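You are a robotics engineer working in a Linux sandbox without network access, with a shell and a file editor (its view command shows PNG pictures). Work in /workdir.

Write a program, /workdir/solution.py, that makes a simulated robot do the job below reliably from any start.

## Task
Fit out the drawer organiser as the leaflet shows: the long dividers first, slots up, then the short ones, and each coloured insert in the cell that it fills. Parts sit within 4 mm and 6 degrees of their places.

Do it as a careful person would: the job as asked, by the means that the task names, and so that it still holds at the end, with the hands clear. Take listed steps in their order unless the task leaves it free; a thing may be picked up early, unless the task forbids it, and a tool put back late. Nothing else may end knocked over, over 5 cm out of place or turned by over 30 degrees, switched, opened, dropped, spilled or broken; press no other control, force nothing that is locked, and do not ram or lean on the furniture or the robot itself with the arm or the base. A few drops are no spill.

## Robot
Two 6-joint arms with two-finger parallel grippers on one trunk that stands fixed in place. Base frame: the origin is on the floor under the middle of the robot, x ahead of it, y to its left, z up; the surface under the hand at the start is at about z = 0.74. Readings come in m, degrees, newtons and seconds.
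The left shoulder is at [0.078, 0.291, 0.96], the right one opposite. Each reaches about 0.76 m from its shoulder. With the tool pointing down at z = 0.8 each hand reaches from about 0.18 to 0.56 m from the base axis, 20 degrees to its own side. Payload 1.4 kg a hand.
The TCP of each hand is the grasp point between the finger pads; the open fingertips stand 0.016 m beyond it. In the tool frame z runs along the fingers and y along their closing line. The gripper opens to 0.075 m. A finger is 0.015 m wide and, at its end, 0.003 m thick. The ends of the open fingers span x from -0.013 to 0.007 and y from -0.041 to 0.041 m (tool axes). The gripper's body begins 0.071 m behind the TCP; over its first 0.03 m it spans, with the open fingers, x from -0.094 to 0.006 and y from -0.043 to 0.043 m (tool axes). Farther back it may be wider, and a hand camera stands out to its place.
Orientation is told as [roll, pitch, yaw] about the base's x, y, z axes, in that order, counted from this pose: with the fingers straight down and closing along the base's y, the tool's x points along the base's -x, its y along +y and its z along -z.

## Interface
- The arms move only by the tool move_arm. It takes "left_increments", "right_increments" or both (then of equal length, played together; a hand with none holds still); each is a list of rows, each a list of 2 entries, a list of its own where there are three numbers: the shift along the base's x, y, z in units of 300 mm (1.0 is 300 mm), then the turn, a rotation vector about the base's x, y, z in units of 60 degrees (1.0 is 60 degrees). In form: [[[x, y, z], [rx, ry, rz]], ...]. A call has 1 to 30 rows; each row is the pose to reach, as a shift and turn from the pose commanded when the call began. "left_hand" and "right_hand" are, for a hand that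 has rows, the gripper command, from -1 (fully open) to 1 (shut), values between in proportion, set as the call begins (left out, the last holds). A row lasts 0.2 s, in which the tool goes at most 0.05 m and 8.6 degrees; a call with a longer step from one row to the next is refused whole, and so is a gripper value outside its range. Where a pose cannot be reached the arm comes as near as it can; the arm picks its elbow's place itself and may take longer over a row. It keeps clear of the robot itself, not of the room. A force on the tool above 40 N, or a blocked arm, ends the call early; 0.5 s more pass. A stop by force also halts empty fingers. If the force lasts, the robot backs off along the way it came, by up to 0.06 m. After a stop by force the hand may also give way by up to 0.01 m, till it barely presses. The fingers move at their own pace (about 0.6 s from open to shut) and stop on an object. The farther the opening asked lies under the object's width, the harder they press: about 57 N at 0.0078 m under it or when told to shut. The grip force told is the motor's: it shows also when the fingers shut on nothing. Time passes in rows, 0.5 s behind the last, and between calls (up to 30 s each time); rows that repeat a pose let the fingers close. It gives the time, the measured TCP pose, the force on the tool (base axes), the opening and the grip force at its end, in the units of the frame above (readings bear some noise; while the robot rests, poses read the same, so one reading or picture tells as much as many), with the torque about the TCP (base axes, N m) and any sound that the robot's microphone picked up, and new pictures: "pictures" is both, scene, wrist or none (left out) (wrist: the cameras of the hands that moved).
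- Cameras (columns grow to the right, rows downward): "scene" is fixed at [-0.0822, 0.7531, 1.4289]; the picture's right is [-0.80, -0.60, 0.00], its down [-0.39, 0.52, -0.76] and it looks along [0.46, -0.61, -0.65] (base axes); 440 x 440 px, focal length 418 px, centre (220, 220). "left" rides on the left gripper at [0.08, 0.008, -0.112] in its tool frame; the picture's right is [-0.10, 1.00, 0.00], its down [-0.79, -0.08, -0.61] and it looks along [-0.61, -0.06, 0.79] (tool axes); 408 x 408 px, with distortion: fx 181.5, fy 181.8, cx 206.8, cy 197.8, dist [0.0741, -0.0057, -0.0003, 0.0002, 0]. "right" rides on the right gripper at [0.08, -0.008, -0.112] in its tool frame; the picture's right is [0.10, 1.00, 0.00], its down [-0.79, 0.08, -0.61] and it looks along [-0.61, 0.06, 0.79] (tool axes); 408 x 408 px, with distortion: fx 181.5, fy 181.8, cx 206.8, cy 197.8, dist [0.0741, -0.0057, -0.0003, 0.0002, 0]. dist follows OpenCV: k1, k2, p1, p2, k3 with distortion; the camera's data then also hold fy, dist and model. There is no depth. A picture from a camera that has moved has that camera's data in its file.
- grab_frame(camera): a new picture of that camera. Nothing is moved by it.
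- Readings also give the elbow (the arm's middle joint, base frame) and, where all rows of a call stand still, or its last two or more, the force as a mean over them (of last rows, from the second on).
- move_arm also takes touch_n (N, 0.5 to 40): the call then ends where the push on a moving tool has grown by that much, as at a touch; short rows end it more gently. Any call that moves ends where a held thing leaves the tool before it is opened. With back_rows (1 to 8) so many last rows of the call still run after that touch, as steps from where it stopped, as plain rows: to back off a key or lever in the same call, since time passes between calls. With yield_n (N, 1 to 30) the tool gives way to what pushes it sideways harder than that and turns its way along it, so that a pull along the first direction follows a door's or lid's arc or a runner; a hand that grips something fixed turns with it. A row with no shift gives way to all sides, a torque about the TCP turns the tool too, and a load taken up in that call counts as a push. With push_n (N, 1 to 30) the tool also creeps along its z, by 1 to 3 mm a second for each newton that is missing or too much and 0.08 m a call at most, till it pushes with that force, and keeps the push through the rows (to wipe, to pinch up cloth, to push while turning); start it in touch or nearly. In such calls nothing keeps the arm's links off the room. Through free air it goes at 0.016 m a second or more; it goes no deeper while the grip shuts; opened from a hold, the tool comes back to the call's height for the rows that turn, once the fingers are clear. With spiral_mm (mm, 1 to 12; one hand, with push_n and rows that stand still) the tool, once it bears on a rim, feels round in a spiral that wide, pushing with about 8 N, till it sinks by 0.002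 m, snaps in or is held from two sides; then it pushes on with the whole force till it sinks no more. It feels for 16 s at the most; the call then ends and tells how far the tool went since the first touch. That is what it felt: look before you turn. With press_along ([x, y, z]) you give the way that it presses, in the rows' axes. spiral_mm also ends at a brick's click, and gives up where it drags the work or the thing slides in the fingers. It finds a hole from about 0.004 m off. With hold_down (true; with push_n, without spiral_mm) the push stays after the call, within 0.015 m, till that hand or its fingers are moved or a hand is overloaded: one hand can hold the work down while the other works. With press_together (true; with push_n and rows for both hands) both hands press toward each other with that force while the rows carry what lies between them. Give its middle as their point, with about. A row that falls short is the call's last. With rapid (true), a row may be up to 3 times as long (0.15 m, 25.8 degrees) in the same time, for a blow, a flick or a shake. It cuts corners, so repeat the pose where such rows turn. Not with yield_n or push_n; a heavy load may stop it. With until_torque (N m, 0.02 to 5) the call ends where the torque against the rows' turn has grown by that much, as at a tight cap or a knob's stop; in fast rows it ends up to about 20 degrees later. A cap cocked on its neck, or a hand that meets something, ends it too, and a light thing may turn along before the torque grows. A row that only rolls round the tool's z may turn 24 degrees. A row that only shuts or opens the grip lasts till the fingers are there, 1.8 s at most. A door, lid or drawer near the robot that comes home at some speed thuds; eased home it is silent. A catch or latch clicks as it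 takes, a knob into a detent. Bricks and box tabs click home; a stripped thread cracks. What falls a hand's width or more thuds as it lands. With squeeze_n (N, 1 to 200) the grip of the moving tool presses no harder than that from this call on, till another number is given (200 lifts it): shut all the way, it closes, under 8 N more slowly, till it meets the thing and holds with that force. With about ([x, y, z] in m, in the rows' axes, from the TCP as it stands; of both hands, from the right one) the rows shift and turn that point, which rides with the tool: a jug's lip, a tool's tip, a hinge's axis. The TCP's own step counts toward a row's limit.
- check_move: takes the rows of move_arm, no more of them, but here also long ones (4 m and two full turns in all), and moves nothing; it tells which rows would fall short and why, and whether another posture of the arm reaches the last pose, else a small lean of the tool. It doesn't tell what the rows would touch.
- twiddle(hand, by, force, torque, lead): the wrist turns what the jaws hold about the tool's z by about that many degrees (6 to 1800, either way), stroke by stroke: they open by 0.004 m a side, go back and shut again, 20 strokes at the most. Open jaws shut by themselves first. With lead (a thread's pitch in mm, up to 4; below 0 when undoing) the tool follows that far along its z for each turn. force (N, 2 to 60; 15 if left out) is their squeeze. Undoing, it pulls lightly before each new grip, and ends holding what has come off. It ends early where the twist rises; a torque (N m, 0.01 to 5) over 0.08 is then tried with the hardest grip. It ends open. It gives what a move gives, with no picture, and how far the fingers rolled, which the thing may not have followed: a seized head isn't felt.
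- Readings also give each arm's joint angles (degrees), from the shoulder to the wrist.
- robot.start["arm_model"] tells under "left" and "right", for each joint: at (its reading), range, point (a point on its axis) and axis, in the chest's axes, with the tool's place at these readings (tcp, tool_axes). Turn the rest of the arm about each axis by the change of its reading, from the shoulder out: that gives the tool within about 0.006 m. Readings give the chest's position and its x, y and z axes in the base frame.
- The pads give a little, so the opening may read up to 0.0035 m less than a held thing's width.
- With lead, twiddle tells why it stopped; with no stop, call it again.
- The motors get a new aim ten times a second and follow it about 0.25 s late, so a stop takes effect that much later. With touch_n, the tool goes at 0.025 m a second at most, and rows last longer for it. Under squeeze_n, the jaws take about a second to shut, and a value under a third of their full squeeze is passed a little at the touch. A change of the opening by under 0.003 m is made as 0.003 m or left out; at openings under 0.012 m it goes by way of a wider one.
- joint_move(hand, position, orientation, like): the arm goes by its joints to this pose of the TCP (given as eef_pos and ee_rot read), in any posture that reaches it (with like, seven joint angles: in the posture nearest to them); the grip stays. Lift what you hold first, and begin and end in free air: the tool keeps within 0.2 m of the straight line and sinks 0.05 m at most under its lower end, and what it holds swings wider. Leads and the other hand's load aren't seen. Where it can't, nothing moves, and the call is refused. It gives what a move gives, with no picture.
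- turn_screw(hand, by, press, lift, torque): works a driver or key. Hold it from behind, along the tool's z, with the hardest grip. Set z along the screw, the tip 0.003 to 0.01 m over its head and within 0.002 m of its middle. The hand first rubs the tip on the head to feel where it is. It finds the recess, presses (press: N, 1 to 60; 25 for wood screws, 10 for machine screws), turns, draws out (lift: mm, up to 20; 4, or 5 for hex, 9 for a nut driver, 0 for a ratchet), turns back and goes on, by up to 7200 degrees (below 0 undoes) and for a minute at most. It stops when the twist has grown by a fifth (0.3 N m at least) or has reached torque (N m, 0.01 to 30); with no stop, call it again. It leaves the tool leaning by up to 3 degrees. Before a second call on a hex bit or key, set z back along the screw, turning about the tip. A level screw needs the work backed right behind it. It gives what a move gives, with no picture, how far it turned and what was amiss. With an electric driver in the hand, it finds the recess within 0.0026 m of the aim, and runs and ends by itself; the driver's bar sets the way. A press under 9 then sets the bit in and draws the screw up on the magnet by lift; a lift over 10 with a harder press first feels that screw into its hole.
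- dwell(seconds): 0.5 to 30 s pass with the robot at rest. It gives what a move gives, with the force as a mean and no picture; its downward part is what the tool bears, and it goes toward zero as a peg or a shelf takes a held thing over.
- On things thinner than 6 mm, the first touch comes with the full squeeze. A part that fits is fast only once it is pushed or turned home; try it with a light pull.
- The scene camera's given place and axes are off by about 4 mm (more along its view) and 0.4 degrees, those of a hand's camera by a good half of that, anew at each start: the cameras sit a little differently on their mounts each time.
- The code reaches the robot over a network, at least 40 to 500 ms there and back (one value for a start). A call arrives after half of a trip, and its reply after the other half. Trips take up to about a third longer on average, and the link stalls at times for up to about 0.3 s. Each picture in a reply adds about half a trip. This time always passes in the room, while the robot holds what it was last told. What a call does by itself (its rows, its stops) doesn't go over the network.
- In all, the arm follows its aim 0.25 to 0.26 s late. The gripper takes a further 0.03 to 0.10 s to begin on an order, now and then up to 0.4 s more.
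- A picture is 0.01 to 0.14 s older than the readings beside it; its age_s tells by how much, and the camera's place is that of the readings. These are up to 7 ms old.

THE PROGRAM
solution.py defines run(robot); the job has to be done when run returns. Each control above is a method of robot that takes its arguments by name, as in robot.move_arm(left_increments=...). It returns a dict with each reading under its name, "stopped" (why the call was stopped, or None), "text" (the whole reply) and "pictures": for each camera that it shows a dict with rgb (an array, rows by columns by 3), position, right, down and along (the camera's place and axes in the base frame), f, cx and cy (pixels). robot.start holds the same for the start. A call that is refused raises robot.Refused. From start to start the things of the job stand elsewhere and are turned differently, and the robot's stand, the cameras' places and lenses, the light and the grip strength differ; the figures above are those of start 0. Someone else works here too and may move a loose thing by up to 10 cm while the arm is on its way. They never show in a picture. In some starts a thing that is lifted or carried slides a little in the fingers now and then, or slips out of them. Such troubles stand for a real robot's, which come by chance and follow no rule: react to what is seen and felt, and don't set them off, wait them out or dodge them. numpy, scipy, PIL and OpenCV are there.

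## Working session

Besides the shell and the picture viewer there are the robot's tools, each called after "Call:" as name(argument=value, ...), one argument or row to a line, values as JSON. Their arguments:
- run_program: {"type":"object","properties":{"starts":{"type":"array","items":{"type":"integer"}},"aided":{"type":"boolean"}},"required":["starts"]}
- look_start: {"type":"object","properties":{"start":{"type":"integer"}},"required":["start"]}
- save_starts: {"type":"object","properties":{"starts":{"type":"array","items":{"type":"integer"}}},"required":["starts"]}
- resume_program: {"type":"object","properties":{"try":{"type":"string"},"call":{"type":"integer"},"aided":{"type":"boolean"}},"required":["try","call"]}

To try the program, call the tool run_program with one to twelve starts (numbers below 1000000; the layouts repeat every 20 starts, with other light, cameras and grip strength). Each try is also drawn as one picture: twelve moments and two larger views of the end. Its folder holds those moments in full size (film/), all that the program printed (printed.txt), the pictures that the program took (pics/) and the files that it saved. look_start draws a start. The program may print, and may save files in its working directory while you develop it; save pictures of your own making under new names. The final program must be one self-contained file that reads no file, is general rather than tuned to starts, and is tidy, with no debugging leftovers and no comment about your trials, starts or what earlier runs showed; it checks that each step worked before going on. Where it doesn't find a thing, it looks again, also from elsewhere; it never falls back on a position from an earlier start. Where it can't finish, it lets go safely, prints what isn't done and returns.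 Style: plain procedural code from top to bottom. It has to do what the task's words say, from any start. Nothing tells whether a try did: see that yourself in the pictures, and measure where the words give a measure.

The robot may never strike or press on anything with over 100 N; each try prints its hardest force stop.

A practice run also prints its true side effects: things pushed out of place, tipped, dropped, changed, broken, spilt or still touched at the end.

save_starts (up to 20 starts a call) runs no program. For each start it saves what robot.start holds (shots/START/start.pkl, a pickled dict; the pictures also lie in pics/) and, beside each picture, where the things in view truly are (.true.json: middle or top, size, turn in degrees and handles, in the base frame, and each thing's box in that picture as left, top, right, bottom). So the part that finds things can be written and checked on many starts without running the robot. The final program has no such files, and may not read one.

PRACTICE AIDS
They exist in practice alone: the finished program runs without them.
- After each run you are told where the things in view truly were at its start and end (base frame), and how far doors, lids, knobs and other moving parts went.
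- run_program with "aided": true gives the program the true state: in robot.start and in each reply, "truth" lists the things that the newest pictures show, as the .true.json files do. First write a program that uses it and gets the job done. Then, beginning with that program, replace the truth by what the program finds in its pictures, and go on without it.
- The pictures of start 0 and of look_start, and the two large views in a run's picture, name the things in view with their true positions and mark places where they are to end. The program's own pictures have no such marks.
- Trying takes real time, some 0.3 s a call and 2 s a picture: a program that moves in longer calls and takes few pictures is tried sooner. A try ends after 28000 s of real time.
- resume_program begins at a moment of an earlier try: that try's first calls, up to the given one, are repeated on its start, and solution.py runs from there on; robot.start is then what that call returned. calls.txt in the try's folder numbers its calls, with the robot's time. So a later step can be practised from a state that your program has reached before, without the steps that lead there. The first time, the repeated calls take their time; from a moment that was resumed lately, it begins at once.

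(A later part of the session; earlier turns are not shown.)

```bash
cd /workdir; ls; wc -l src/*.py; cat build.py
```

```text
all_truth.txt
an1.py
an2.py
an3.py
build.py
col.py
core.py
dbg.py
explib.py
fits0.pkl
ik.py
kin.py
mont.py
pics
runs
shots
solution.py
src
start0
t1.py
v
vis0.py
  198 src/a_base.py
  129 src/b_shapes.py
   99 src/c_state.py
  206 src/d_vision.py
    2 src/e_body.py
  634 total
import glob,sys
src=''.join(open(f).read() for f in sorted(glob.glob('src/*.py')))
open('core.py','w').write(src)
if len(sys.argv)>1 and sys.argv[1]=='final': open('solution.py','w').write(src.rstrip()+'\n')
elif len(sys.argv)>1: open('solution.py','w').write(src+''.join(open(f).read() for f in sys.argv[1:]))
```

```bash
cd /workdir; cat src/a_base.py src/b_shapes.py
```

```text
"""Fit out the drawer organiser: long dividers, short dividers, then the coloured inserts.

The hand cameras see everything. Edge models of the parts are matched to each picture, and one
Kalman filter keeps the poses of the parts, the grips and the errors of both arms up to date.
Lengths are in metres, angles in degrees, poses are 4 x 4 matrices in the base frame.
"""
from types import SimpleNamespace

import cv2
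import numpy as np
from scipy.ndimage import gaussian_filter1d, maximum_filter1d
from scipy.spatial.transform import Rotation

HANDS = ("left", "right")
OTHER = {"left": "right", "right": "left"}
SIDE = {"left": 1, "right": -1}
TABLE = 0.74


class GiveUp(Exception):
    """A step could not be done."""


# ---------------------------------------------------------------- poses

def shift(x=0.0, y=0.0, z=0.0):
    x, y, z = np.broadcast_arrays(x, y, z)
    pose = np.tile(np.eye(4), x.shape + (1, 1))
    pose[..., 0, 3], pose[..., 1, 3], pose[..., 2, 3] = x, y, z
    return pose


def turn(axis, degrees):
    angle = np.radians(degrees)
    i, j = {"x": (1, 2), "y": (2, 0), "z": (0, 1)}[axis]
    pose = np.tile(np.eye(4), np.shape(angle) + (1, 1))
    pose[..., i, i] = pose[..., j, j] = np.cos(angle)
    pose[..., j, i] = np.sin(angle)
    pose[..., i, j] = -np.sin(angle)
    return pose


def invert(pose):
    back = np.array(pose)
    back[..., :3, :3] = np.swapaxes(pose[..., :3, :3], -1, -2)
    back[..., :3, 3:] = -back[..., :3, :3] @ pose[..., :3, 3:]
    return back


def from_twist(twist):
    """The pose for a shift and a rotation vector (radians)."""
    twist = np.asarray(twist, float)
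    pose = shift(twist[..., 0], twist[..., 1], twist[..., 2])
    matrices = Rotation.from_rotvec(twist[..., 3:].reshape(-1, 3)).as_matrix()
    pose[..., :3, :3] = matrices.reshape(twist.shape[:-1] + (3, 3))
    return pose


def to_twist(pose):
    vectors = Rotation.from_matrix(pose[..., :3, :3].reshape(-1, 3, 3)).as_rotvec()
    return np.concatenate([pose[..., :3, 3], vectors.reshape(pose.shape[:-2] + (3,))], -1)


def carry(pose, points):
    return np.asarray(points) @ np.swapaxes(pose[..., :3, :3], -1, -2) + pose[..., None, :3, 3]


def heading(pose):
    return np.degrees(np.arctan2(pose[..., 1, 0], pose[..., 0, 0]))


def lean(pose):
    return np.degrees(np.arccos(np.clip(pose[..., 2, 2], -1, 1)))


def length(vectors):
    return np.linalg.norm(vectors, axis=-1)


def spread(mm, degrees):
    """Standard deviations of a twist."""
    return np.r_[np.broadcast_to(mm, 3) / 1000, np.radians(np.broadcast_to(degrees, 3))]


# ---------------------------------------------------------------- the arms

DOWN = turn("y", 180)
LOWEST = np.array([-148, -88, 20, -88, 2, -118])
HIGHEST = np.array([173, 118, 175, 88, 178, 118])
UPPER_ARM, FOREARM, FOREARM_ANGLE = 0.264, 0.25224, 13.761
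LINK_MASSES = ((1, 1.47), (2, 0.98), (3, 0.47), (4, 0.4), (5, 0.7))
BACKLASH = np.array([0.16, 0.03, 0.03, 0.04, 0.07, 0.06])

# What is unknown about an arm: zero of each joint, shift and tilt of its foot, seat of its camera,
# sag of four joints for each N m, and what is left over in each joint at the present posture.
ZERO, FOOT, SEAT, SAG, REST = slice(0, 6), slice(6, 11), slice(11, 17), slice(17, 21), slice(21, 27)
ARM_GUESS = np.r_[np.zeros(10), -1.0, np.zeros(6), 0.02, 0.04, 0.55, 0.5, np.zeros(6)]
ARM_SPREAD = np.r_[1.5, 1.2, 1.2, 2.0, 2.5, 2.5, [0.0025] * 3, 0.5, 0.5,
                   spread([1.5, 1.5, 3], 0.3), 0.05, 0.08, 0.15, 0.25, [0.07] * 6]


def shoulder(hand):
    return np.array([0.06, 0.3 * SIDE[hand], 0.96])


def links(hand, q):
    """The frames at the six joints and at the TCP."""
    side = SIDE[hand]
    frames = [shift(*shoulder(hand)) @ turn("z", -side * q[..., 0])]
    frames.append(frames[-1] @ shift(0.02) @ turn("y", q[..., 1]))
    frames.append(frames[-1] @ shift(z=UPPER_ARM) @ turn("y", q[..., 2] - 90))
    frames.append(frames[-1] @ shift(0.245, 0, 0.06) @ turn("y", q[..., 3] - 90))
    frames.append(frames[-1] @ shift(z=-0.074) @ turn("x", side * (q[..., 4] - 90)))
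    frames.append(frames[-1] @ turn("z", side * q[..., 5]))
    frames.append(frames[-1] @ shift(-0.044, 0, -0.1663) @ DOWN)
    return frames


def tool_pose(hand, q):
    return links(hand, q)[-1]


def joints_for(hand, pose):
    """Joint angles for tool poses; NaN where they are too far away."""
    side = SIDE[hand]
    wrist = pose[..., :3, 3] - 0.044 * pose[..., :3, 0] - 0.1663 * pose[..., :3, 2] - shoulder(hand)
    bearing = np.degrees(np.arctan2(wrist[..., 1], wrist[..., 0]))
    local = turn("z", -bearing) @ pose
    pitch = np.arctan2(-local[..., 0, 2], -local[..., 2, 2])
    out = length(wrist[..., :2]) - 0.02 + 0.074 * np.sin(pitch)
    up = wrist[..., 2] + 0.074 * np.cos(pitch)
    span = np.hypot(out, up)
    with np.errstate(invalid="ignore"):
        inner = np.arccos((UPPER_ARM ** 2 + span ** 2 - FOREARM ** 2) / (2 * UPPER_ARM * span))
        elbow = np.arccos((UPPER_ARM ** 2 + FOREARM ** 2 - span ** 2) / (2 * UPPER_ARM * FOREARM))
    q2 = 90 - np.degrees(np.arctan2(up, out) + inner)
    q3 = 180 + FOREARM_ANGLE - np.degrees(elbow)
    left_over = turn("y", -np.degrees(pitch)) @ local @ DOWN
    q5 = np.degrees(np.arctan2(-left_over[..., 1, 2], left_over[..., 2, 2]))
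    q6 = np.degrees(np.arctan2(-left_over[..., 0, 1], left_over[..., 0, 0]))
    return np.stack([-side * bearing, q2, q3, np.degrees(pitch) - q2 - q3 + 180, 90 + side * q5, side * q6], -1)


def room_in_joints(q):
    """How many degrees the joint nearest to its end has left."""
    return np.nan_to_num(np.minimum(q - LOWEST, HIGHEST - q).min(-1), nan=-90.0)


def gravity_torques(hand, q):
    """The weight's torque on the second to fifth joint."""
    frames = links(hand, q)
    at = [frame[..., :3, 3] for frame in frames]
    centres = {j: (at[j] + at[j + 1]) / 2 for j in (1, 2, 3)}
    centres[4], centres[5] = at[4], at[5] - 0.07 * frames[5][..., :3, 2]
    torques = []
    for j in range(1, 5):
        axis = frames[j][..., :3, 1] if j < 4 else SIDE[hand] * frames[j][..., :3, 0]
        moment = sum(mass * (centres[k] - at[j]) for k, mass in LINK_MASSES if k >= j)
        torques.append((np.cross(moment, [0, 0, -9.81]) * axis).sum(-1))
    return np.stack(torques, -1)


def joint_errors(hand, q, errors):
    total = errors[..., ZERO] + errors[..., REST] + 0 * q
    total[..., 1:5] += errors[..., SAG] * gravity_torques(hand, q)
    return total


def foot_error(hand, errors):
    foot = np.moveaxis(errors[..., FOOT], -1, 0)
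    at = shift(*shoulder(hand))
    return at @ shift(*foot[:3]) @ turn("x", foot[3]) @ turn("y", foot[4]) @ invert(at)


def true_pose(hand, q, errors):
    """Where the tool truly is when the motors stand at q."""
    return foot_error(hand, errors) @ tool_pose(hand, q + joint_errors(hand, q, errors))


def motors_for(hand, pose, errors):
    """Where the motors have to stand for the tool to be truly at this pose."""
    q = joints_for(hand, invert(foot_error(hand, errors)) @ pose)
    return q - joint_errors(hand, q, errors)


def reading_pose(reply, hand):
    pose = shift(*reply[hand + "_eef_pos"])
    pose[:3, :3] = Rotation.from_euler("xyz", reply[hand + "_ee_rot"], degrees=True).as_matrix()
    return pose @ DOWN


def picture_pose(picture):
    pose = shift(*picture["position"])
    u, _, v = np.linalg.svd(np.array([picture["right"], picture["down"], picture["along"]]).T)
    pose[:3, :3] = u @ v
    return pose


# ---------------------------------------------------------------- the parts (sizes in mm)

CASE = dict(outer=(165, 120), inner=(155, 110), top=58, floor=8, feet=1.7, groove=3.35, mouth=5.3, lead=5, depth=4)
SHORT_PLACES = (-100, -29, 56)
LONG_PLACES = (-56, 19)
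DIVIDER = dict(long=158, short=113, height=25, thickness=3, slot=3.35, mouth=5.3, lead=5, bottom=0, corner=2.5)
RACK = dict(half=(165, 120), top=9, clip_in=28, clip_length=10, clip_gap=4, clip_width=6, clip_top=25)
RACK_ROWS = (("long", 96), ("long", 48), ("short", 0), ("short", -48), ("short", -96))
INSERT = dict(height=34, wall=3, round=4, floor=3, taper=0)
INSERTS = {"red": ((24.5, 42.5), (-129, 66)), "blue": ((31, 24), (-64.5, -84.5)),
           "yellow": ((38, 33), (13.5, -18.5)), "green": ((46.5, 24), (107, -84.5))}
CORNERS = np.array([(-1, -1), (1, -1), (1, 1), (-1, 1)])


def make_shape(edges, boxes, colour):
    """Points along the edges, each with its direction and weight, and the boxes that hide them."""
    ends = np.array([edge[:2] for edge in edges], float) / 1000
    along = ends[:, 1] - ends[:, 0]
    counts = np.maximum(1, np.round(length(along) / 0.004)).astype(int)
    index = np.repeat(np.arange(len(edges)), counts)
    part = np.concatenate([(np.arange(n) + 0.5) / n for n in counts])
    boxes = np.sort(np.array(boxes, float), 1) / 1000
    return SimpleNamespace(points=ends[index, 0] + part[:, None] * along[index], edge=index, colour=colour,
                           tangents=(along / length(along)[:, None])[index], boxes=boxes,
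                           weights=np.array([edge[2] for edge in edges])[index],
                           bounds=np.array([boxes[:, 0].min(0), boxes[:, 1].max(0)]))


def outline(half, z, weight, trim=0):
    """The four sides of a level rectangle."""
    edges = []
    for a, b in zip(CORNERS, np.roll(CORNERS, -1, 0)):
        cut = trim * (b - a) / 2
        edges.append(((*(a * half + cut), z), (*(b * half - cut), z), weight))
    return edges


def uprights(half, low, high, weight):
    return [((*corner, low), (*corner, high), weight) for corner in CORNERS * half]


def case_shape():
    c = SimpleNamespace(**CASE)
    edges = (outline(c.outer, c.top, 1) + outline(c.outer, c.feet, 0.5) + uprights(c.outer, c.feet, c.top, 1)
             + uprights(c.inner, c.floor, c.top, 0.3))
    boxes = [((-c.outer[0], -c.outer[1], c.feet), (*c.outer, c.floor))]
    for axis, grooves in ((0, SHORT_PLACES), (1, LONG_PLACES)):
        face, back, neck = c.inner[1 - axis], c.outer[1 - axis], c.top - c.lead
        for side in (-1, 1):
            def at(along, across, z):
                return (along, side * across, z) if axis == 0 else (side * across, along, z)
            boxes.append((at(-c.outer[axis], face + c.depth, c.feet), at(c.outer[axis], back, c.top)))
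            stops = (-c.inner[axis], *grooves, c.inner[axis])
            for a, b in zip(stops, stops[1:]):
                narrow = (a + c.groove * (a in grooves), b - c.groove * (b in grooves))
                wide = (a + c.mouth * (a in grooves), b - c.mouth * (b in grooves))
                boxes.append((at(narrow[0], face, c.feet), at(narrow[1], back, neck)))
                boxes.append((at(wide[0], face, c.feet), at(wide[1], back, c.top)))
                edges.append((at(wide[0], face, c.top), at(wide[1], face, c.top), 0.7))
                edges.append((at(narrow[0], face, c.floor), at(narrow[1], face, c.floor), 0.2))
            for middle in grooves:
                for lip in (-1, 1):
                    flank, mouth = middle + lip * c.groove, middle + lip * c.mouth
                    edges.append((at(flank, face, c.floor), at(flank, face, neck), 0.8))
                    edges.append((at(flank, face + c.depth, c.floor), at(flank, face + c.depth, neck), 0.3))
                    edges.append((at(mouth, face, c.top), at(mouth, face + c.depth, c.top), 0.3))
    return make_shape(edges, boxes, "wood")


def divider_shape(kind):
    d = SimpleNamespace(**DIVIDER)
    half, top = DIVIDER[kind], d.height
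    slots, up = (SHORT_PLACES, 1) if kind == "long" else (LONG_PLACES, -1)
    path = [(half - d.corner, top), (half, top - d.corner), (half, d.corner - top), (half - d.corner, -top)]
    path += [(-x, z) for x, z in path[::-1]]
    for middle in slots:
        flank = [(d.mouth, top), (d.slot, top - d.lead), (d.slot, d.bottom)]
        path += [(middle - x, z) for x, z in flank] + [(middle + x, z) for x, z in flank[::-1]]
    edges = []
    for (xa, za), (xb, zb) in zip(path, path[1:] + path[:1]):
        weight = 1 if np.hypot(xb - xa, zb - za) > 10 else 0.3
        edges += [((xa, y, up * za), (xb, y, up * zb), weight) for y in (-d.thickness, d.thickness)]
        edges.append(((xa, -d.thickness, up * za), (xa, d.thickness, up * za), 0.3))
    boxes = [((-half, -d.thickness, up * (d.corner - top)), (half, d.thickness, up * d.bottom)),
             ((d.corner - half, -d.thickness, -up * top), (half - d.corner, d.thickness, up * d.bottom))]
    stops = (-half, *slots, half)
    for a, b in zip(stops, stops[1:]):
        for in_slot, at_end, z in ((d.slot, 0, top - d.lead), (d.mouth, d.corner, top)):
            boxes.append(((a + (in_slot if a in slots else at_end), -d.thickness, 0),
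                          (b - (in_slot if b in slots else at_end), d.thickness, up * z)))
    return make_shape(edges, boxes, "wood")


def rack_shape():
    r = SimpleNamespace(**RACK)
    edges = outline(r.half, r.top, 1) + outline(r.half, 0, 0.5) + uprights(r.half, 0, r.top, 0.5)
    boxes = [((-r.half[0], -r.half[1], 0), (*r.half, r.top))]
    for kind, y in RACK_ROWS:
        for end, side in CORNERS:
            x = end * (DIVIDER[kind] - r.clip_in)
            boxes.append(((x - r.clip_length, y + side * r.clip_gap, r.top),
                          (x + r.clip_length, y + side * (r.clip_gap + r.clip_width), r.clip_top)))
    return make_shape(edges, boxes, "wood")


def insert_shape(colour):
    i = SimpleNamespace(**INSERT)
    outer = np.array(INSERTS[colour][0])
    inner = outer - i.wall
    edges = (outline(outer, i.height, 1, i.round) + outline(inner, i.height, 0.7, i.round - 1)
             + outline(outer - i.taper, -i.height, 0.7, i.round)
             + uprights(outer - 0.25 * i.round, -i.height, i.height, 0.5))
    square = outer - 0.3 * i.round
    boxes = [((*-square, -i.height), (*square, i.floor - i.height))]
    for side in (-1, 1):
        boxes.append(((side * inner[0], -square[1], -i.height), (side * square[0], square[1], i.height)))
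        boxes.append(((-square[0], side * inner[1], -i.height), (square[0], side * square[1], i.height)))
    return make_shape(edges, boxes, colour)


def seat(kind, place=None):
    """The pose of a part in the case."""
    if kind == "long":
        return shift(0, place / 1000, (CASE["floor"] + DIVIDER["height"]) / 1000)
    if kind == "short":
        return shift(place / 1000, 0, (CASE["floor"] + DIVIDER["height"]) / 1000) @ turn("z", 90)
    return shift(*np.array([*INSERTS[kind][1], CASE["floor"] + INSERT["height"]]) / 1000)
```

```bash
cd /workdir; cat src/c_state.py src/d_vision.py src/e_body.py; cat dbg.py t1.py
```

```text
# ---------------------------------------------------------------- what is known

def new_world(robot):
    w = SimpleNamespace(robot=robot, reply=robot.start, things=[], arms={}, views=[], random=np.random.default_rng(0),
                        mean=np.tile(ARM_GUESS, 2), cov=np.diag(np.tile(ARM_SPREAD, 2) ** 2))
    for i, hand in enumerate(HANDS):
        pose = reading_pose(robot.start, hand)
        q = joints_for(hand, pose)
        w.arms[hand] = SimpleNamespace(
            q=q, slack=np.zeros(6), aim=q.copy(), opening=robot.start[hand + "_opening"], lens=robot.start["pictures"][hand],
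            mount=invert(pose) @ picture_pose(robot.start["pictures"][hand]),
            slot=slice(i * len(ARM_GUESS), (i + 1) * len(ARM_GUESS)))
    return w


def add_thing(w, name, shape):
    """A thing's pose counts from its parent: the base (None), a hand or another thing."""
    thing = SimpleNamespace(name=name, shape=shape, pose=None, parent=None, slot=slice(len(w.mean), len(w.mean) + 6))
    w.mean = np.r_[w.mean, np.zeros(6)]
    w.cov = np.pad(w.cov, (0, 6))
    w.things.append(thing)
    return thing


def put(w, thing, pose, deviations, parent=None):
    """Forget what was known of a thing's pose."""
    thing.pose, thing.parent = pose, parent
    w.mean[thing.slot] = 0
    w.cov[thing.slot] = w.cov[:, thing.slot] = 0
    w.cov[thing.slot, thing.slot] = np.diag(deviations ** 2)


def loosen(w, thing, deviations):
    w.cov[thing.slot, thing.slot] += np.diag(deviations ** 2)


def pose_of(w, what, state=None):
    """The best guess for a thing or for a hand's tool, or the poses for a stack of states."""
    state = w.mean if state is None else state
    if what is None:
        return np.eye(4)
    if isinstance(what, str):
        arm = w.arms[what]
        return true_pose(what, arm.q + arm.slack, state[..., arm.slot])
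    return pose_of(w, what.parent, state) @ what.pose @ from_twist(state[..., what.slot])


def camera_pose(w, hand, state=None):
    state = w.mean if state is None else state
    arm = w.arms[hand]
    return pose_of(w, hand, state) @ arm.mount @ from_twist(state[..., arm.slot][..., SEAT])


def within(w, thing, frame):
    return invert(pose_of(w, frame)) @ pose_of(w, thing)


def hand_down(w, thing, parent, deviations):
    """The thing stays where it is, but from now on it goes with another parent."""
    put(w, thing, within(w, thing, parent), deviations, parent)


def children(w, parent):
    return [thing for thing in w.things if thing.parent is parent or isinstance(thing.parent, str) and thing.parent == parent]


def note_joints(w, hand, q):
    """The arm has moved: the part of its error that no model explains is drawn anew."""
    arm = w.arms[hand]
    moved = np.abs(q - arm.q).max()
    arm.q, arm.slack = q, -BACKLASH * np.tanh((arm.aim - q) / 0.15)
    if moved > 0.15:
        keep = 0.85 * np.exp(-moved / 30)
        rest = np.arange(len(w.mean))[arm.slot][REST]
        w.mean[rest] *= keep
        w.cov[rest] *= keep
        w.cov[:, rest] *= keep
        w.cov[rest, rest] += (1 - keep ** 2) * ARM_SPREAD[REST] ** 2


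def sight(w, hand, thing):
    """The thing's pose from a camera, and how that pose turns on each number of the state."""
    states = w.mean + np.vstack([np.zeros(len(w.mean)), 1e-5 * np.eye(len(w.mean))])
    poses = invert(camera_pose(w, hand, states)) @ pose_of(w, thing, states)
    return poses[0], to_twist(invert(poses[0]) @ poses[1:]).T / 1e-5


def learn(w, hand, thing, match):
    """One iterated Kalman update with a thing's pose as a camera saw it."""
    before = w.mean.copy()
    for _ in range(3):
        pose, slopes = sight(w, hand, thing)
        step = to_twist(invert(pose) @ match.pose) + slopes @ (w.mean - before)
        gain = w.cov @ slopes.T @ np.linalg.inv(np.eye(6) + match.information @ slopes @ w.cov @ slopes.T)
        w.mean = before + gain @ (match.information @ step + match.pull)
    w.cov -= gain @ match.information @ slopes @ w.cov
    w.cov = (w.cov + w.cov.T) / 2


# ---------------------------------------------------------------- pictures

FINGER = np.array([(0.008, -0.001, 0.018), (0.008, 0.004, 0.018), (-0.014, 0.004, 0.018), (-0.014, -0.001, 0.018),
                   (0.007, 0.028, -0.066), (0.007, -0.001, -0.066), (-0.06, -0.001, -0.066), (-0.06, 0.028, -0.066)])
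PALM = np.array([(x, y, z) for x in (0.007, -0.094) for y in (-0.05, 0.05) for z in (-0.066, -0.105)])


def ramp(value, low, high):
    return np.clip((value - low) / (high - low), 0, 1)


def project(lens, points):
    """Pixels for points in the camera's frame."""
    flat = points[..., :2] / np.maximum(points[..., 2:], 1e-3)
    k1, k2, p1, p2 = lens["dist"][:4]
    x, y = flat[..., 0], flat[..., 1]
    r2 = np.minimum(x * x + y * y, 6)
    gain = 1 + k1 * r2 + k2 * r2 * r2
    return np.stack([(x * gain + 2 * p1 * x * y + p2 * (r2 + 2 * x * x)) * lens["f"] + lens["cx"] - 0.5,
                     (y * gain + 2 * p2 * x * y + p1 * (r2 + 2 * y * y)) * lens["fy"] + lens["cy"] - 0.5], -1)


def pick_pixels(image, pixels, mode=cv2.INTER_LINEAR):
    """The image at a two-dimensional array of pixels; zero outside."""
    pixels = np.clip(pixels, -50, 1000).astype(np.float32)
    return cv2.remap(image, pixels[..., 0], pixels[..., 1], mode)


def free_pixels(w, hand, opening):
    """One where the camera is not looking at its own gripper."""
    arm = w.arms[hand]
    free = np.ones(arm.lens["rgb"].shape[:2], np.float32)
    finger = FINGER + [0, opening / 2, 0]
    for part in (finger, finger * [1, -1, 1], PALM):
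        pixels = project(arm.lens, carry(invert(arm.mount), part))
        cv2.fillConvexPoly(free, cv2.convexHull(np.round(pixels).astype(np.int32)), 0)
    free[int(0.72 * len(free)):] = 0
    free[0] = free[:, 0] = free[:, -1] = 0
    return cv2.erode(free, np.ones((5, 5)))


def make_view(w, hand, picture):
    """Balance a picture on the grey of the gripper and sort its pixels by colour."""
    rgb = picture["rgb"].astype(np.float32)
    grey = rgb[350:400, 180:240].mean((0, 1))
    rgb *= grey.mean() / grey
    soft = np.log(cv2.GaussianBlur(rgb, (0, 0), 0.8) + 8)
    warm, deep = soft[..., 0] - soft[..., 1], soft[..., 1] - soft[..., 2]
    colours = {"red": ramp(warm - 0.5 * deep, 0.35, 0.6), "green": ramp(-warm + 0.5 * deep, 0.25, 0.45) * ramp(-warm, 0.05, 0.2),
               "blue": ramp(-deep, 0.15, 0.35), "yellow": ramp(deep - 2 * warm, 0.3, 0.55) * ramp(-warm, 0.1, -0.02)}
    plastic = np.maximum.reduce(list(colours.values()))
    colours["wood"] = ramp(warm + deep, 0.18, 0.34) * ramp(warm, 0.03, 0.1) * (1 - plastic)
    colours["dark"] = colours["wood"] * ramp(warm - 0.4 * deep, 0.12, 0.22)
    colours["bamboo"] = colours["wood"] * (1 - colours["dark"])
    colours["any"] = np.maximum(colours["wood"], plastic)
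    return SimpleNamespace(hand=hand, lens=picture, rgb=cv2.GaussianBlur(rgb, (0, 0), 0.5), colours=colours,
                           free=free_pixels(w, hand, w.arms[hand].opening), camera=camera_pose(w, hand))


def first_hit(origin, rays, shape):
    """How far each ray goes till it meets the shape (all in the shape's frame)."""
    def entries(boxes, directions):
        steps = (boxes[None] - origin) / np.where(directions == 0, 1e-9, directions)[:, None, None]
        near, far = steps.min(2).max(2), steps.max(2).min(2)
        return np.where((near < far) & (far > 0), near, np.inf).min(1)
    distance = entries(shape.bounds[None], rays)
    close = np.isfinite(distance)
    distance[close] = entries(shape.boxes, rays[close])
    return distance


def visible_edges(w, view, group, pose):
    """The edge points of a group of things that the camera can see, with the group's first at this pose."""
    back = invert(pose_of(w, group[0]))
    frames = [back @ pose_of(w, thing) for thing in group]
    points = np.vstack([carry(frame, thing.shape.points) for frame, thing in zip(frames, group)])
    tangents = np.vstack([thing.shape.tangents @ frame[:3, :3].T for frame, thing in zip(frames, group)])
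    weights = np.concatenate([thing.shape.weights for thing in group])
    edge = np.concatenate([thing.shape.edge + 200 * i for i, thing in enumerate(group)])
    seen = carry(pose, points)
    pixels = project(view.lens, seen)
    keep = np.flatnonzero((seen[:, 2] > 0.03) & (pick_pixels(view.free, pixels[None])[0] > 0.99))
    distance = length(seen)
    rays = seen / distance[:, None]

    camera = camera_pose(w, view.hand)
    own = [(pose @ frame, thing.shape) for frame, thing in zip(frames, group)]
    others = [(invert(camera) @ pose_of(w, thing), thing.shape) for thing in w.things
              if thing.pose is not None and not any(thing is member for member in group)]

    def reach(solids, directions):
        return np.min([first_hit(invert(at)[:3, 3], directions @ at[:3, :3], shape) for at, shape in solids], 0)

    keep = keep[reach(own + others, rays[keep]) > distance[keep] - 0.0015]
    centres, radii = arm_balls(w, OTHER[view.hand], w.arms[OTHER[view.hand]].q, load=False)
    centres = carry(invert(camera), centres)
    ahead = rays[keep] @ centres.T
    behind_arm = (length(centres) ** 2 - ahead ** 2 < radii ** 2) & (ahead > 0) & (ahead - radii < distance[keep, None])
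    keep = keep[~behind_arm.any(1)]

    along = project(view.lens, carry(pose, points[keep] + 1e-4 * tangents[keep])) - pixels[keep]
    normals = along[:, ::-1] * [1, -1] / (length(along)[:, None] + 1e-12)
    sideways = np.cross(rays[keep], tangents[keep] @ pose[:3, :3].T)
    sideways *= (np.sign(((project(view.lens, seen[keep] + 1e-4 * sideways) - pixels[keep]) * normals).sum(1))
                 / (length(sideways) + 1e-12))[:, None]
    solid = np.stack([np.isfinite(reach(own, rays[keep] + side * 0.008 * sideways)) for side in (-1, 1)], 1)
    return SimpleNamespace(points=points[keep], normals=normals, edge=edge[keep], solid=solid,
                           weights=weights[keep] * np.minimum(1, length(along) * 20),
                           colour=np.array([thing.shape.colour for thing in group])[edge[keep] // 200])


def edge_slopes(view, edges, pose):
    """Where the edge points lie in the picture, and how far a twist of the thing moves them across their edges."""
    pixels = project(view.lens, carry(pose @ from_twist(np.vstack([np.zeros(6), 1e-5 * np.eye(6)])), edges.points))
    return pixels[0], ((pixels[1:] - pixels[0]) * edges.normals).sum(-1).T / 1e-5


def edge_profiles(view, edges, pixels, reach):
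    """Across each edge point, in half pixels: the contrast, and how well an edge there would suit the model."""
    offsets = np.arange(-2 * reach - 4, 2 * reach + 5) / 2
    line = pixels[:, None] + offsets[None, :, None] * edges.normals[:, None]
    along = (edges.normals[:, ::-1] * [1, -1])[:, None]
    rgb = sum(pick_pixels(view.rgb, line + step * along, cv2.INTER_CUBIC) for step in (-1, 0, 1)) / 3
    contrast = length(rgb[:, 2:] - rgb[:, :-2])
    light = rgb[:, 2:-2].mean(2) + 40
    contrast, peak = contrast[:, 1:-1], (contrast[:, 1:-1] >= contrast[:, :-2]) & (contrast[:, 1:-1] > contrast[:, 2:])
    own = np.zeros(line.shape[:2], np.float32)
    for colour in set(edges.colour):
        own[edges.colour == colour] = pick_pixels(view.colours[colour], line[edges.colour == colour])
    sides = np.stack([own[:, :-6], own[:, 6:]], -1)
    solid = edges.solid[:, None]
    inside = (sides * solid).sum(-1) / np.maximum(solid.sum(-1), 1) + ~solid.any(-1)
    outside = ((1 - sides) * ~solid).sum(-1) / np.maximum((~solid).sum(-1), 1)
    strength = (contrast / light) ** 2
    suit = (peak * strength / (strength + 0.07 ** 2) * (pick_pixels(view.free, line[:, 2:-2]) > 0.99))[:, 1:-1]
    return contrast, suit * np.minimum(1, 0.1 + 1.3 * inside), 1 + outside


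def search_twist(w, slopes, scores, reach, centre, cov, prior):
    """The twist that lays most edge points on edges, by drawing ever closer around the best draws."""
    rows = np.arange(len(slopes))
    for _ in range(7):
        draws = centre + w.random.standard_normal((900, 6)) @ np.linalg.cholesky(cov + 1e-14 * np.eye(6)).T
        offsets = 2 * draws @ slopes.T
        blur = max(1.0, 0.3 * np.median(offsets.std(0)))
        soft = gaussian_filter1d(maximum_filter1d(scores, 2 * int(blur) + 1, axis=1), blur, axis=1)
        index = np.clip(np.round(offsets).astype(int) + 2 * reach + 1, 0, scores.shape[1] - 1)
        total = soft[rows, index].sum(1) - prior(draws)
        best = draws[np.argsort(-total)[:60]]
        centre, cov = best.mean(0), 1.3 * np.cov(best.T) + 0.03 * cov
    return centre


def match_edges(w, view, group):
    """Lay a group's edges on the picture; None if too little of it is in view."""
    start, state_slopes = sight(w, view.hand, group[0])
    cov = state_slopes @ w.cov @ state_slopes.T + np.diag(spread(0.02, 0.005) ** 2)
    certainty = np.linalg.inv(cov)
    pose = start

    for scale in (1.3, 0.5):
        edges = visible_edges(w, view, group, pose)
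        if edges.weights.sum() < 8:
            return None
        pixels, slopes = edge_slopes(view, edges, pose)
        doubt = scale * np.percentile(np.sqrt(((slopes @ cov) * slopes).sum(1)), 80)
        if doubt < 0.6:
            break
        reach = int(min(3 * doubt + 3, 45))
        _, suit, bonus = edge_profiles(view, edges, pixels, reach)
        chosen = w.random.permutation(len(pixels))[:500]
        weights = edges.weights[chosen] * min(60, edges.weights.sum()) / edges.weights[chosen].sum()
        gone = to_twist(invert(start) @ pose)
        pose = pose @ from_twist(search_twist(
            w, slopes[chosen], (suit * bonus)[chosen] * weights[:, None], reach, np.zeros(6), scale ** 2 * cov,
            lambda draws: 0.5 * (((draws + gone) @ certainty) * (draws + gone)).sum(1)))

    for width in (1.5, 1.0, 0.8):
        if width != 0.8 and doubt + width != 1.5:
            edges = visible_edges(w, view, group, pose)
        if edges.weights.sum() < 8:
            return None
        pixels, slopes = edge_slopes(view, edges, pose)
        contrast, suit, bonus = edge_profiles(view, edges, pixels, 3)
        offsets = (np.arange(suit.shape[1]) - suit.shape[1] // 2) / 2
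        rows, best = np.arange(len(suit)), (suit * bonus * np.exp(-0.5 * (offsets / width) ** 2)).argmax(1)
        before, top, after = (contrast[rows, best + k] for k in range(3))
        found = offsets[best] + np.clip(0.25 * (before - after) / np.minimum(before - 2 * top + after, -1e-6), -0.25, 0.25)
        trust = edges.weights * suit[rows, best]
        on_edge = np.bincount(edges.edge, trust)[edges.edge]
        variance = 0.25 ** 2 + 0.5 * on_edge * (0.15 ** 2 + (0.00012 * length(slopes[:, :3])) ** 2)
        gone, step = to_twist(invert(start) @ pose), np.zeros(6)
        for _ in range(4):
            weights = trust / variance / (1 + ((found - slopes @ step) / (0.5 * width)) ** 2) ** 2
            information = slopes.T @ (slopes * weights[:, None])
            step = np.linalg.solve(information + certainty, slopes.T @ (weights * found) - certainty @ gone)
        pose = pose @ from_twist(step)

    misses = found - slopes @ step
    gone = gone + step
    score = (trust * np.exp(-0.5 * (misses / 0.6) ** 2)).sum()
    return SimpleNamespace(pose=pose, information=information, pull=slopes.T @ (weights * misses), score=score,
                           quality=score / edges.weights.sum(), surprise=gone @ certainty @ gone,
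                           edges=edges, misses=misses, trust=trust)


def arm_balls(w, hand, q, load=True):
    return np.zeros((1,3)),np.zeros(1)
import core,pickle,cv2,numpy as np
from core import *
from mont import mont
np.set_printoptions(precision=3,suppress=True,linewidth=180)
def overlay(w,view,things,sc=3,mask=False):
    im=cv2.resize(view.lens['rgb'][...,::-1],None,fx=sc,fy=sc,interpolation=cv2.INTER_CUBIC)
    for t in things:
        if t.pose is None: continue
        p=sight(w,view.hand,t)[0];e=visible_edges(w,view,[t],p)
        for x,y in (project(view.lens,carry(p,e.points))+.5)*sc-.5: cv2.circle(im,(int(round(x)),int(round(y))),1,(255,255,0),-1)
    if mask:
        f=cv2.resize(view.free,None,fx=sc,fy=sc);im[cv2.Canny((f>.5).astype(np.uint8)*255,50,100)>0]=(255,0,255)
    return im[:int(300*sc)]
def fmt(t): return '[%s | %s]'%(' '.join('%.1f'%(v*1e3) for v in t[:3]),' '.join('%.2f'%v for v in np.degrees(t[3:])))
from dbg import *
import sys,time
from explib import ik
def setup(log,src='pose'):
    w=new_world(SimpleNamespace(start=log[0]))
    T={}
    for t in log[0]['truth']: T.setdefault(t['name'],[]).append(t)
    tp=lambda t,z=None:shift(*t['centre'][:2],z or t['centre'][2])@turn('z',t['yaw'])
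    case=add_thing(w,'case',case_shape());put(w,case,tp(T['bamboo case'][0],.74),spread([1,1,.01],[.01,.01,.5]))
    rack=add_thing(w,'rack',rack_shape());put(w,rack,tp(T['divider board'][0],.74)@turn('z',90),spread([1,1,.01],[.01,.01,.5]))
    for (k,y),fl in zip(RACK_ROWS,(0,180,0,0,180)):
        put(w,add_thing(w,k,divider_shape(k)),shift(0,y/1e3,.034)@turn('z',fl),spread([.5,.5,.1],[1,.05,.2]),rack)
    for c in INSERTS:
        t=T[c+' insert'][0];put(w,add_thing(w,c,insert_shape(c)),tp(t),spread(1,[t['tilt']+.1]*2+[1]))
    return w
def step(w,r,src='pose'):
    for h in HANDS:
        a=w.arms[h];p,R=r['cmd'][h];a.aim=ik(h,p,R);a.opening=r[h+'_opening']
        qp=joints_for(h,reading_pose(r,h));qj=np.delete(r[h+'_joint angles'],2)
        q={'pose':qp,'joint':qj,'mean':(qp+qj)/2}.get(src,qp)
        if src=='cam' and h in r['pictures']: q=joints_for(h,picture_pose(r['pictures'][h])@invert(a.mount))
        note_joints(w,h,q)
if __name__=='__main__':
  for run in('005_start3','005_start0'):
    log=pickle.load(open(f'runs/{run}/log.pkl','rb'))
    for src in sys.argv[1:]:
        w=setup(log);case=w.things[0];out=[];t0=time.time()
        for r in log[1:]:
            step(w,r,src);h=r['hand']
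            if h not in r['pictures']: continue
            v=make_view(w,h,r['pictures'][h]);p0=sight(w,h,case)[0];m=match_edges(w,v,[case])
            if m is None: continue
            if m.quality>.45: learn(w,h,case,m)
            d=to_twist(p0@invert(m.pose));out.append([m.quality,m.surprise,*d[:3]*1e3,*np.degrees(d[3:])])
        out=np.array(out);print(run,src,'%.1fs'%(time.time()-t0),'q',np.sort(out[:,0])[[0,1,2,len(out)//2]],'surprise',np.percentile(out[:,1],[50,90,100]),'err',np.median(abs(out[:,2:]),0)*1.48)
    for h in HANDS:print(w.mean[w.arms[h].slot][:21]*np.r_[[1]*6,[1e3]*3,1,1,[1e3]*3,[57.3]*3,[1]*4])
```

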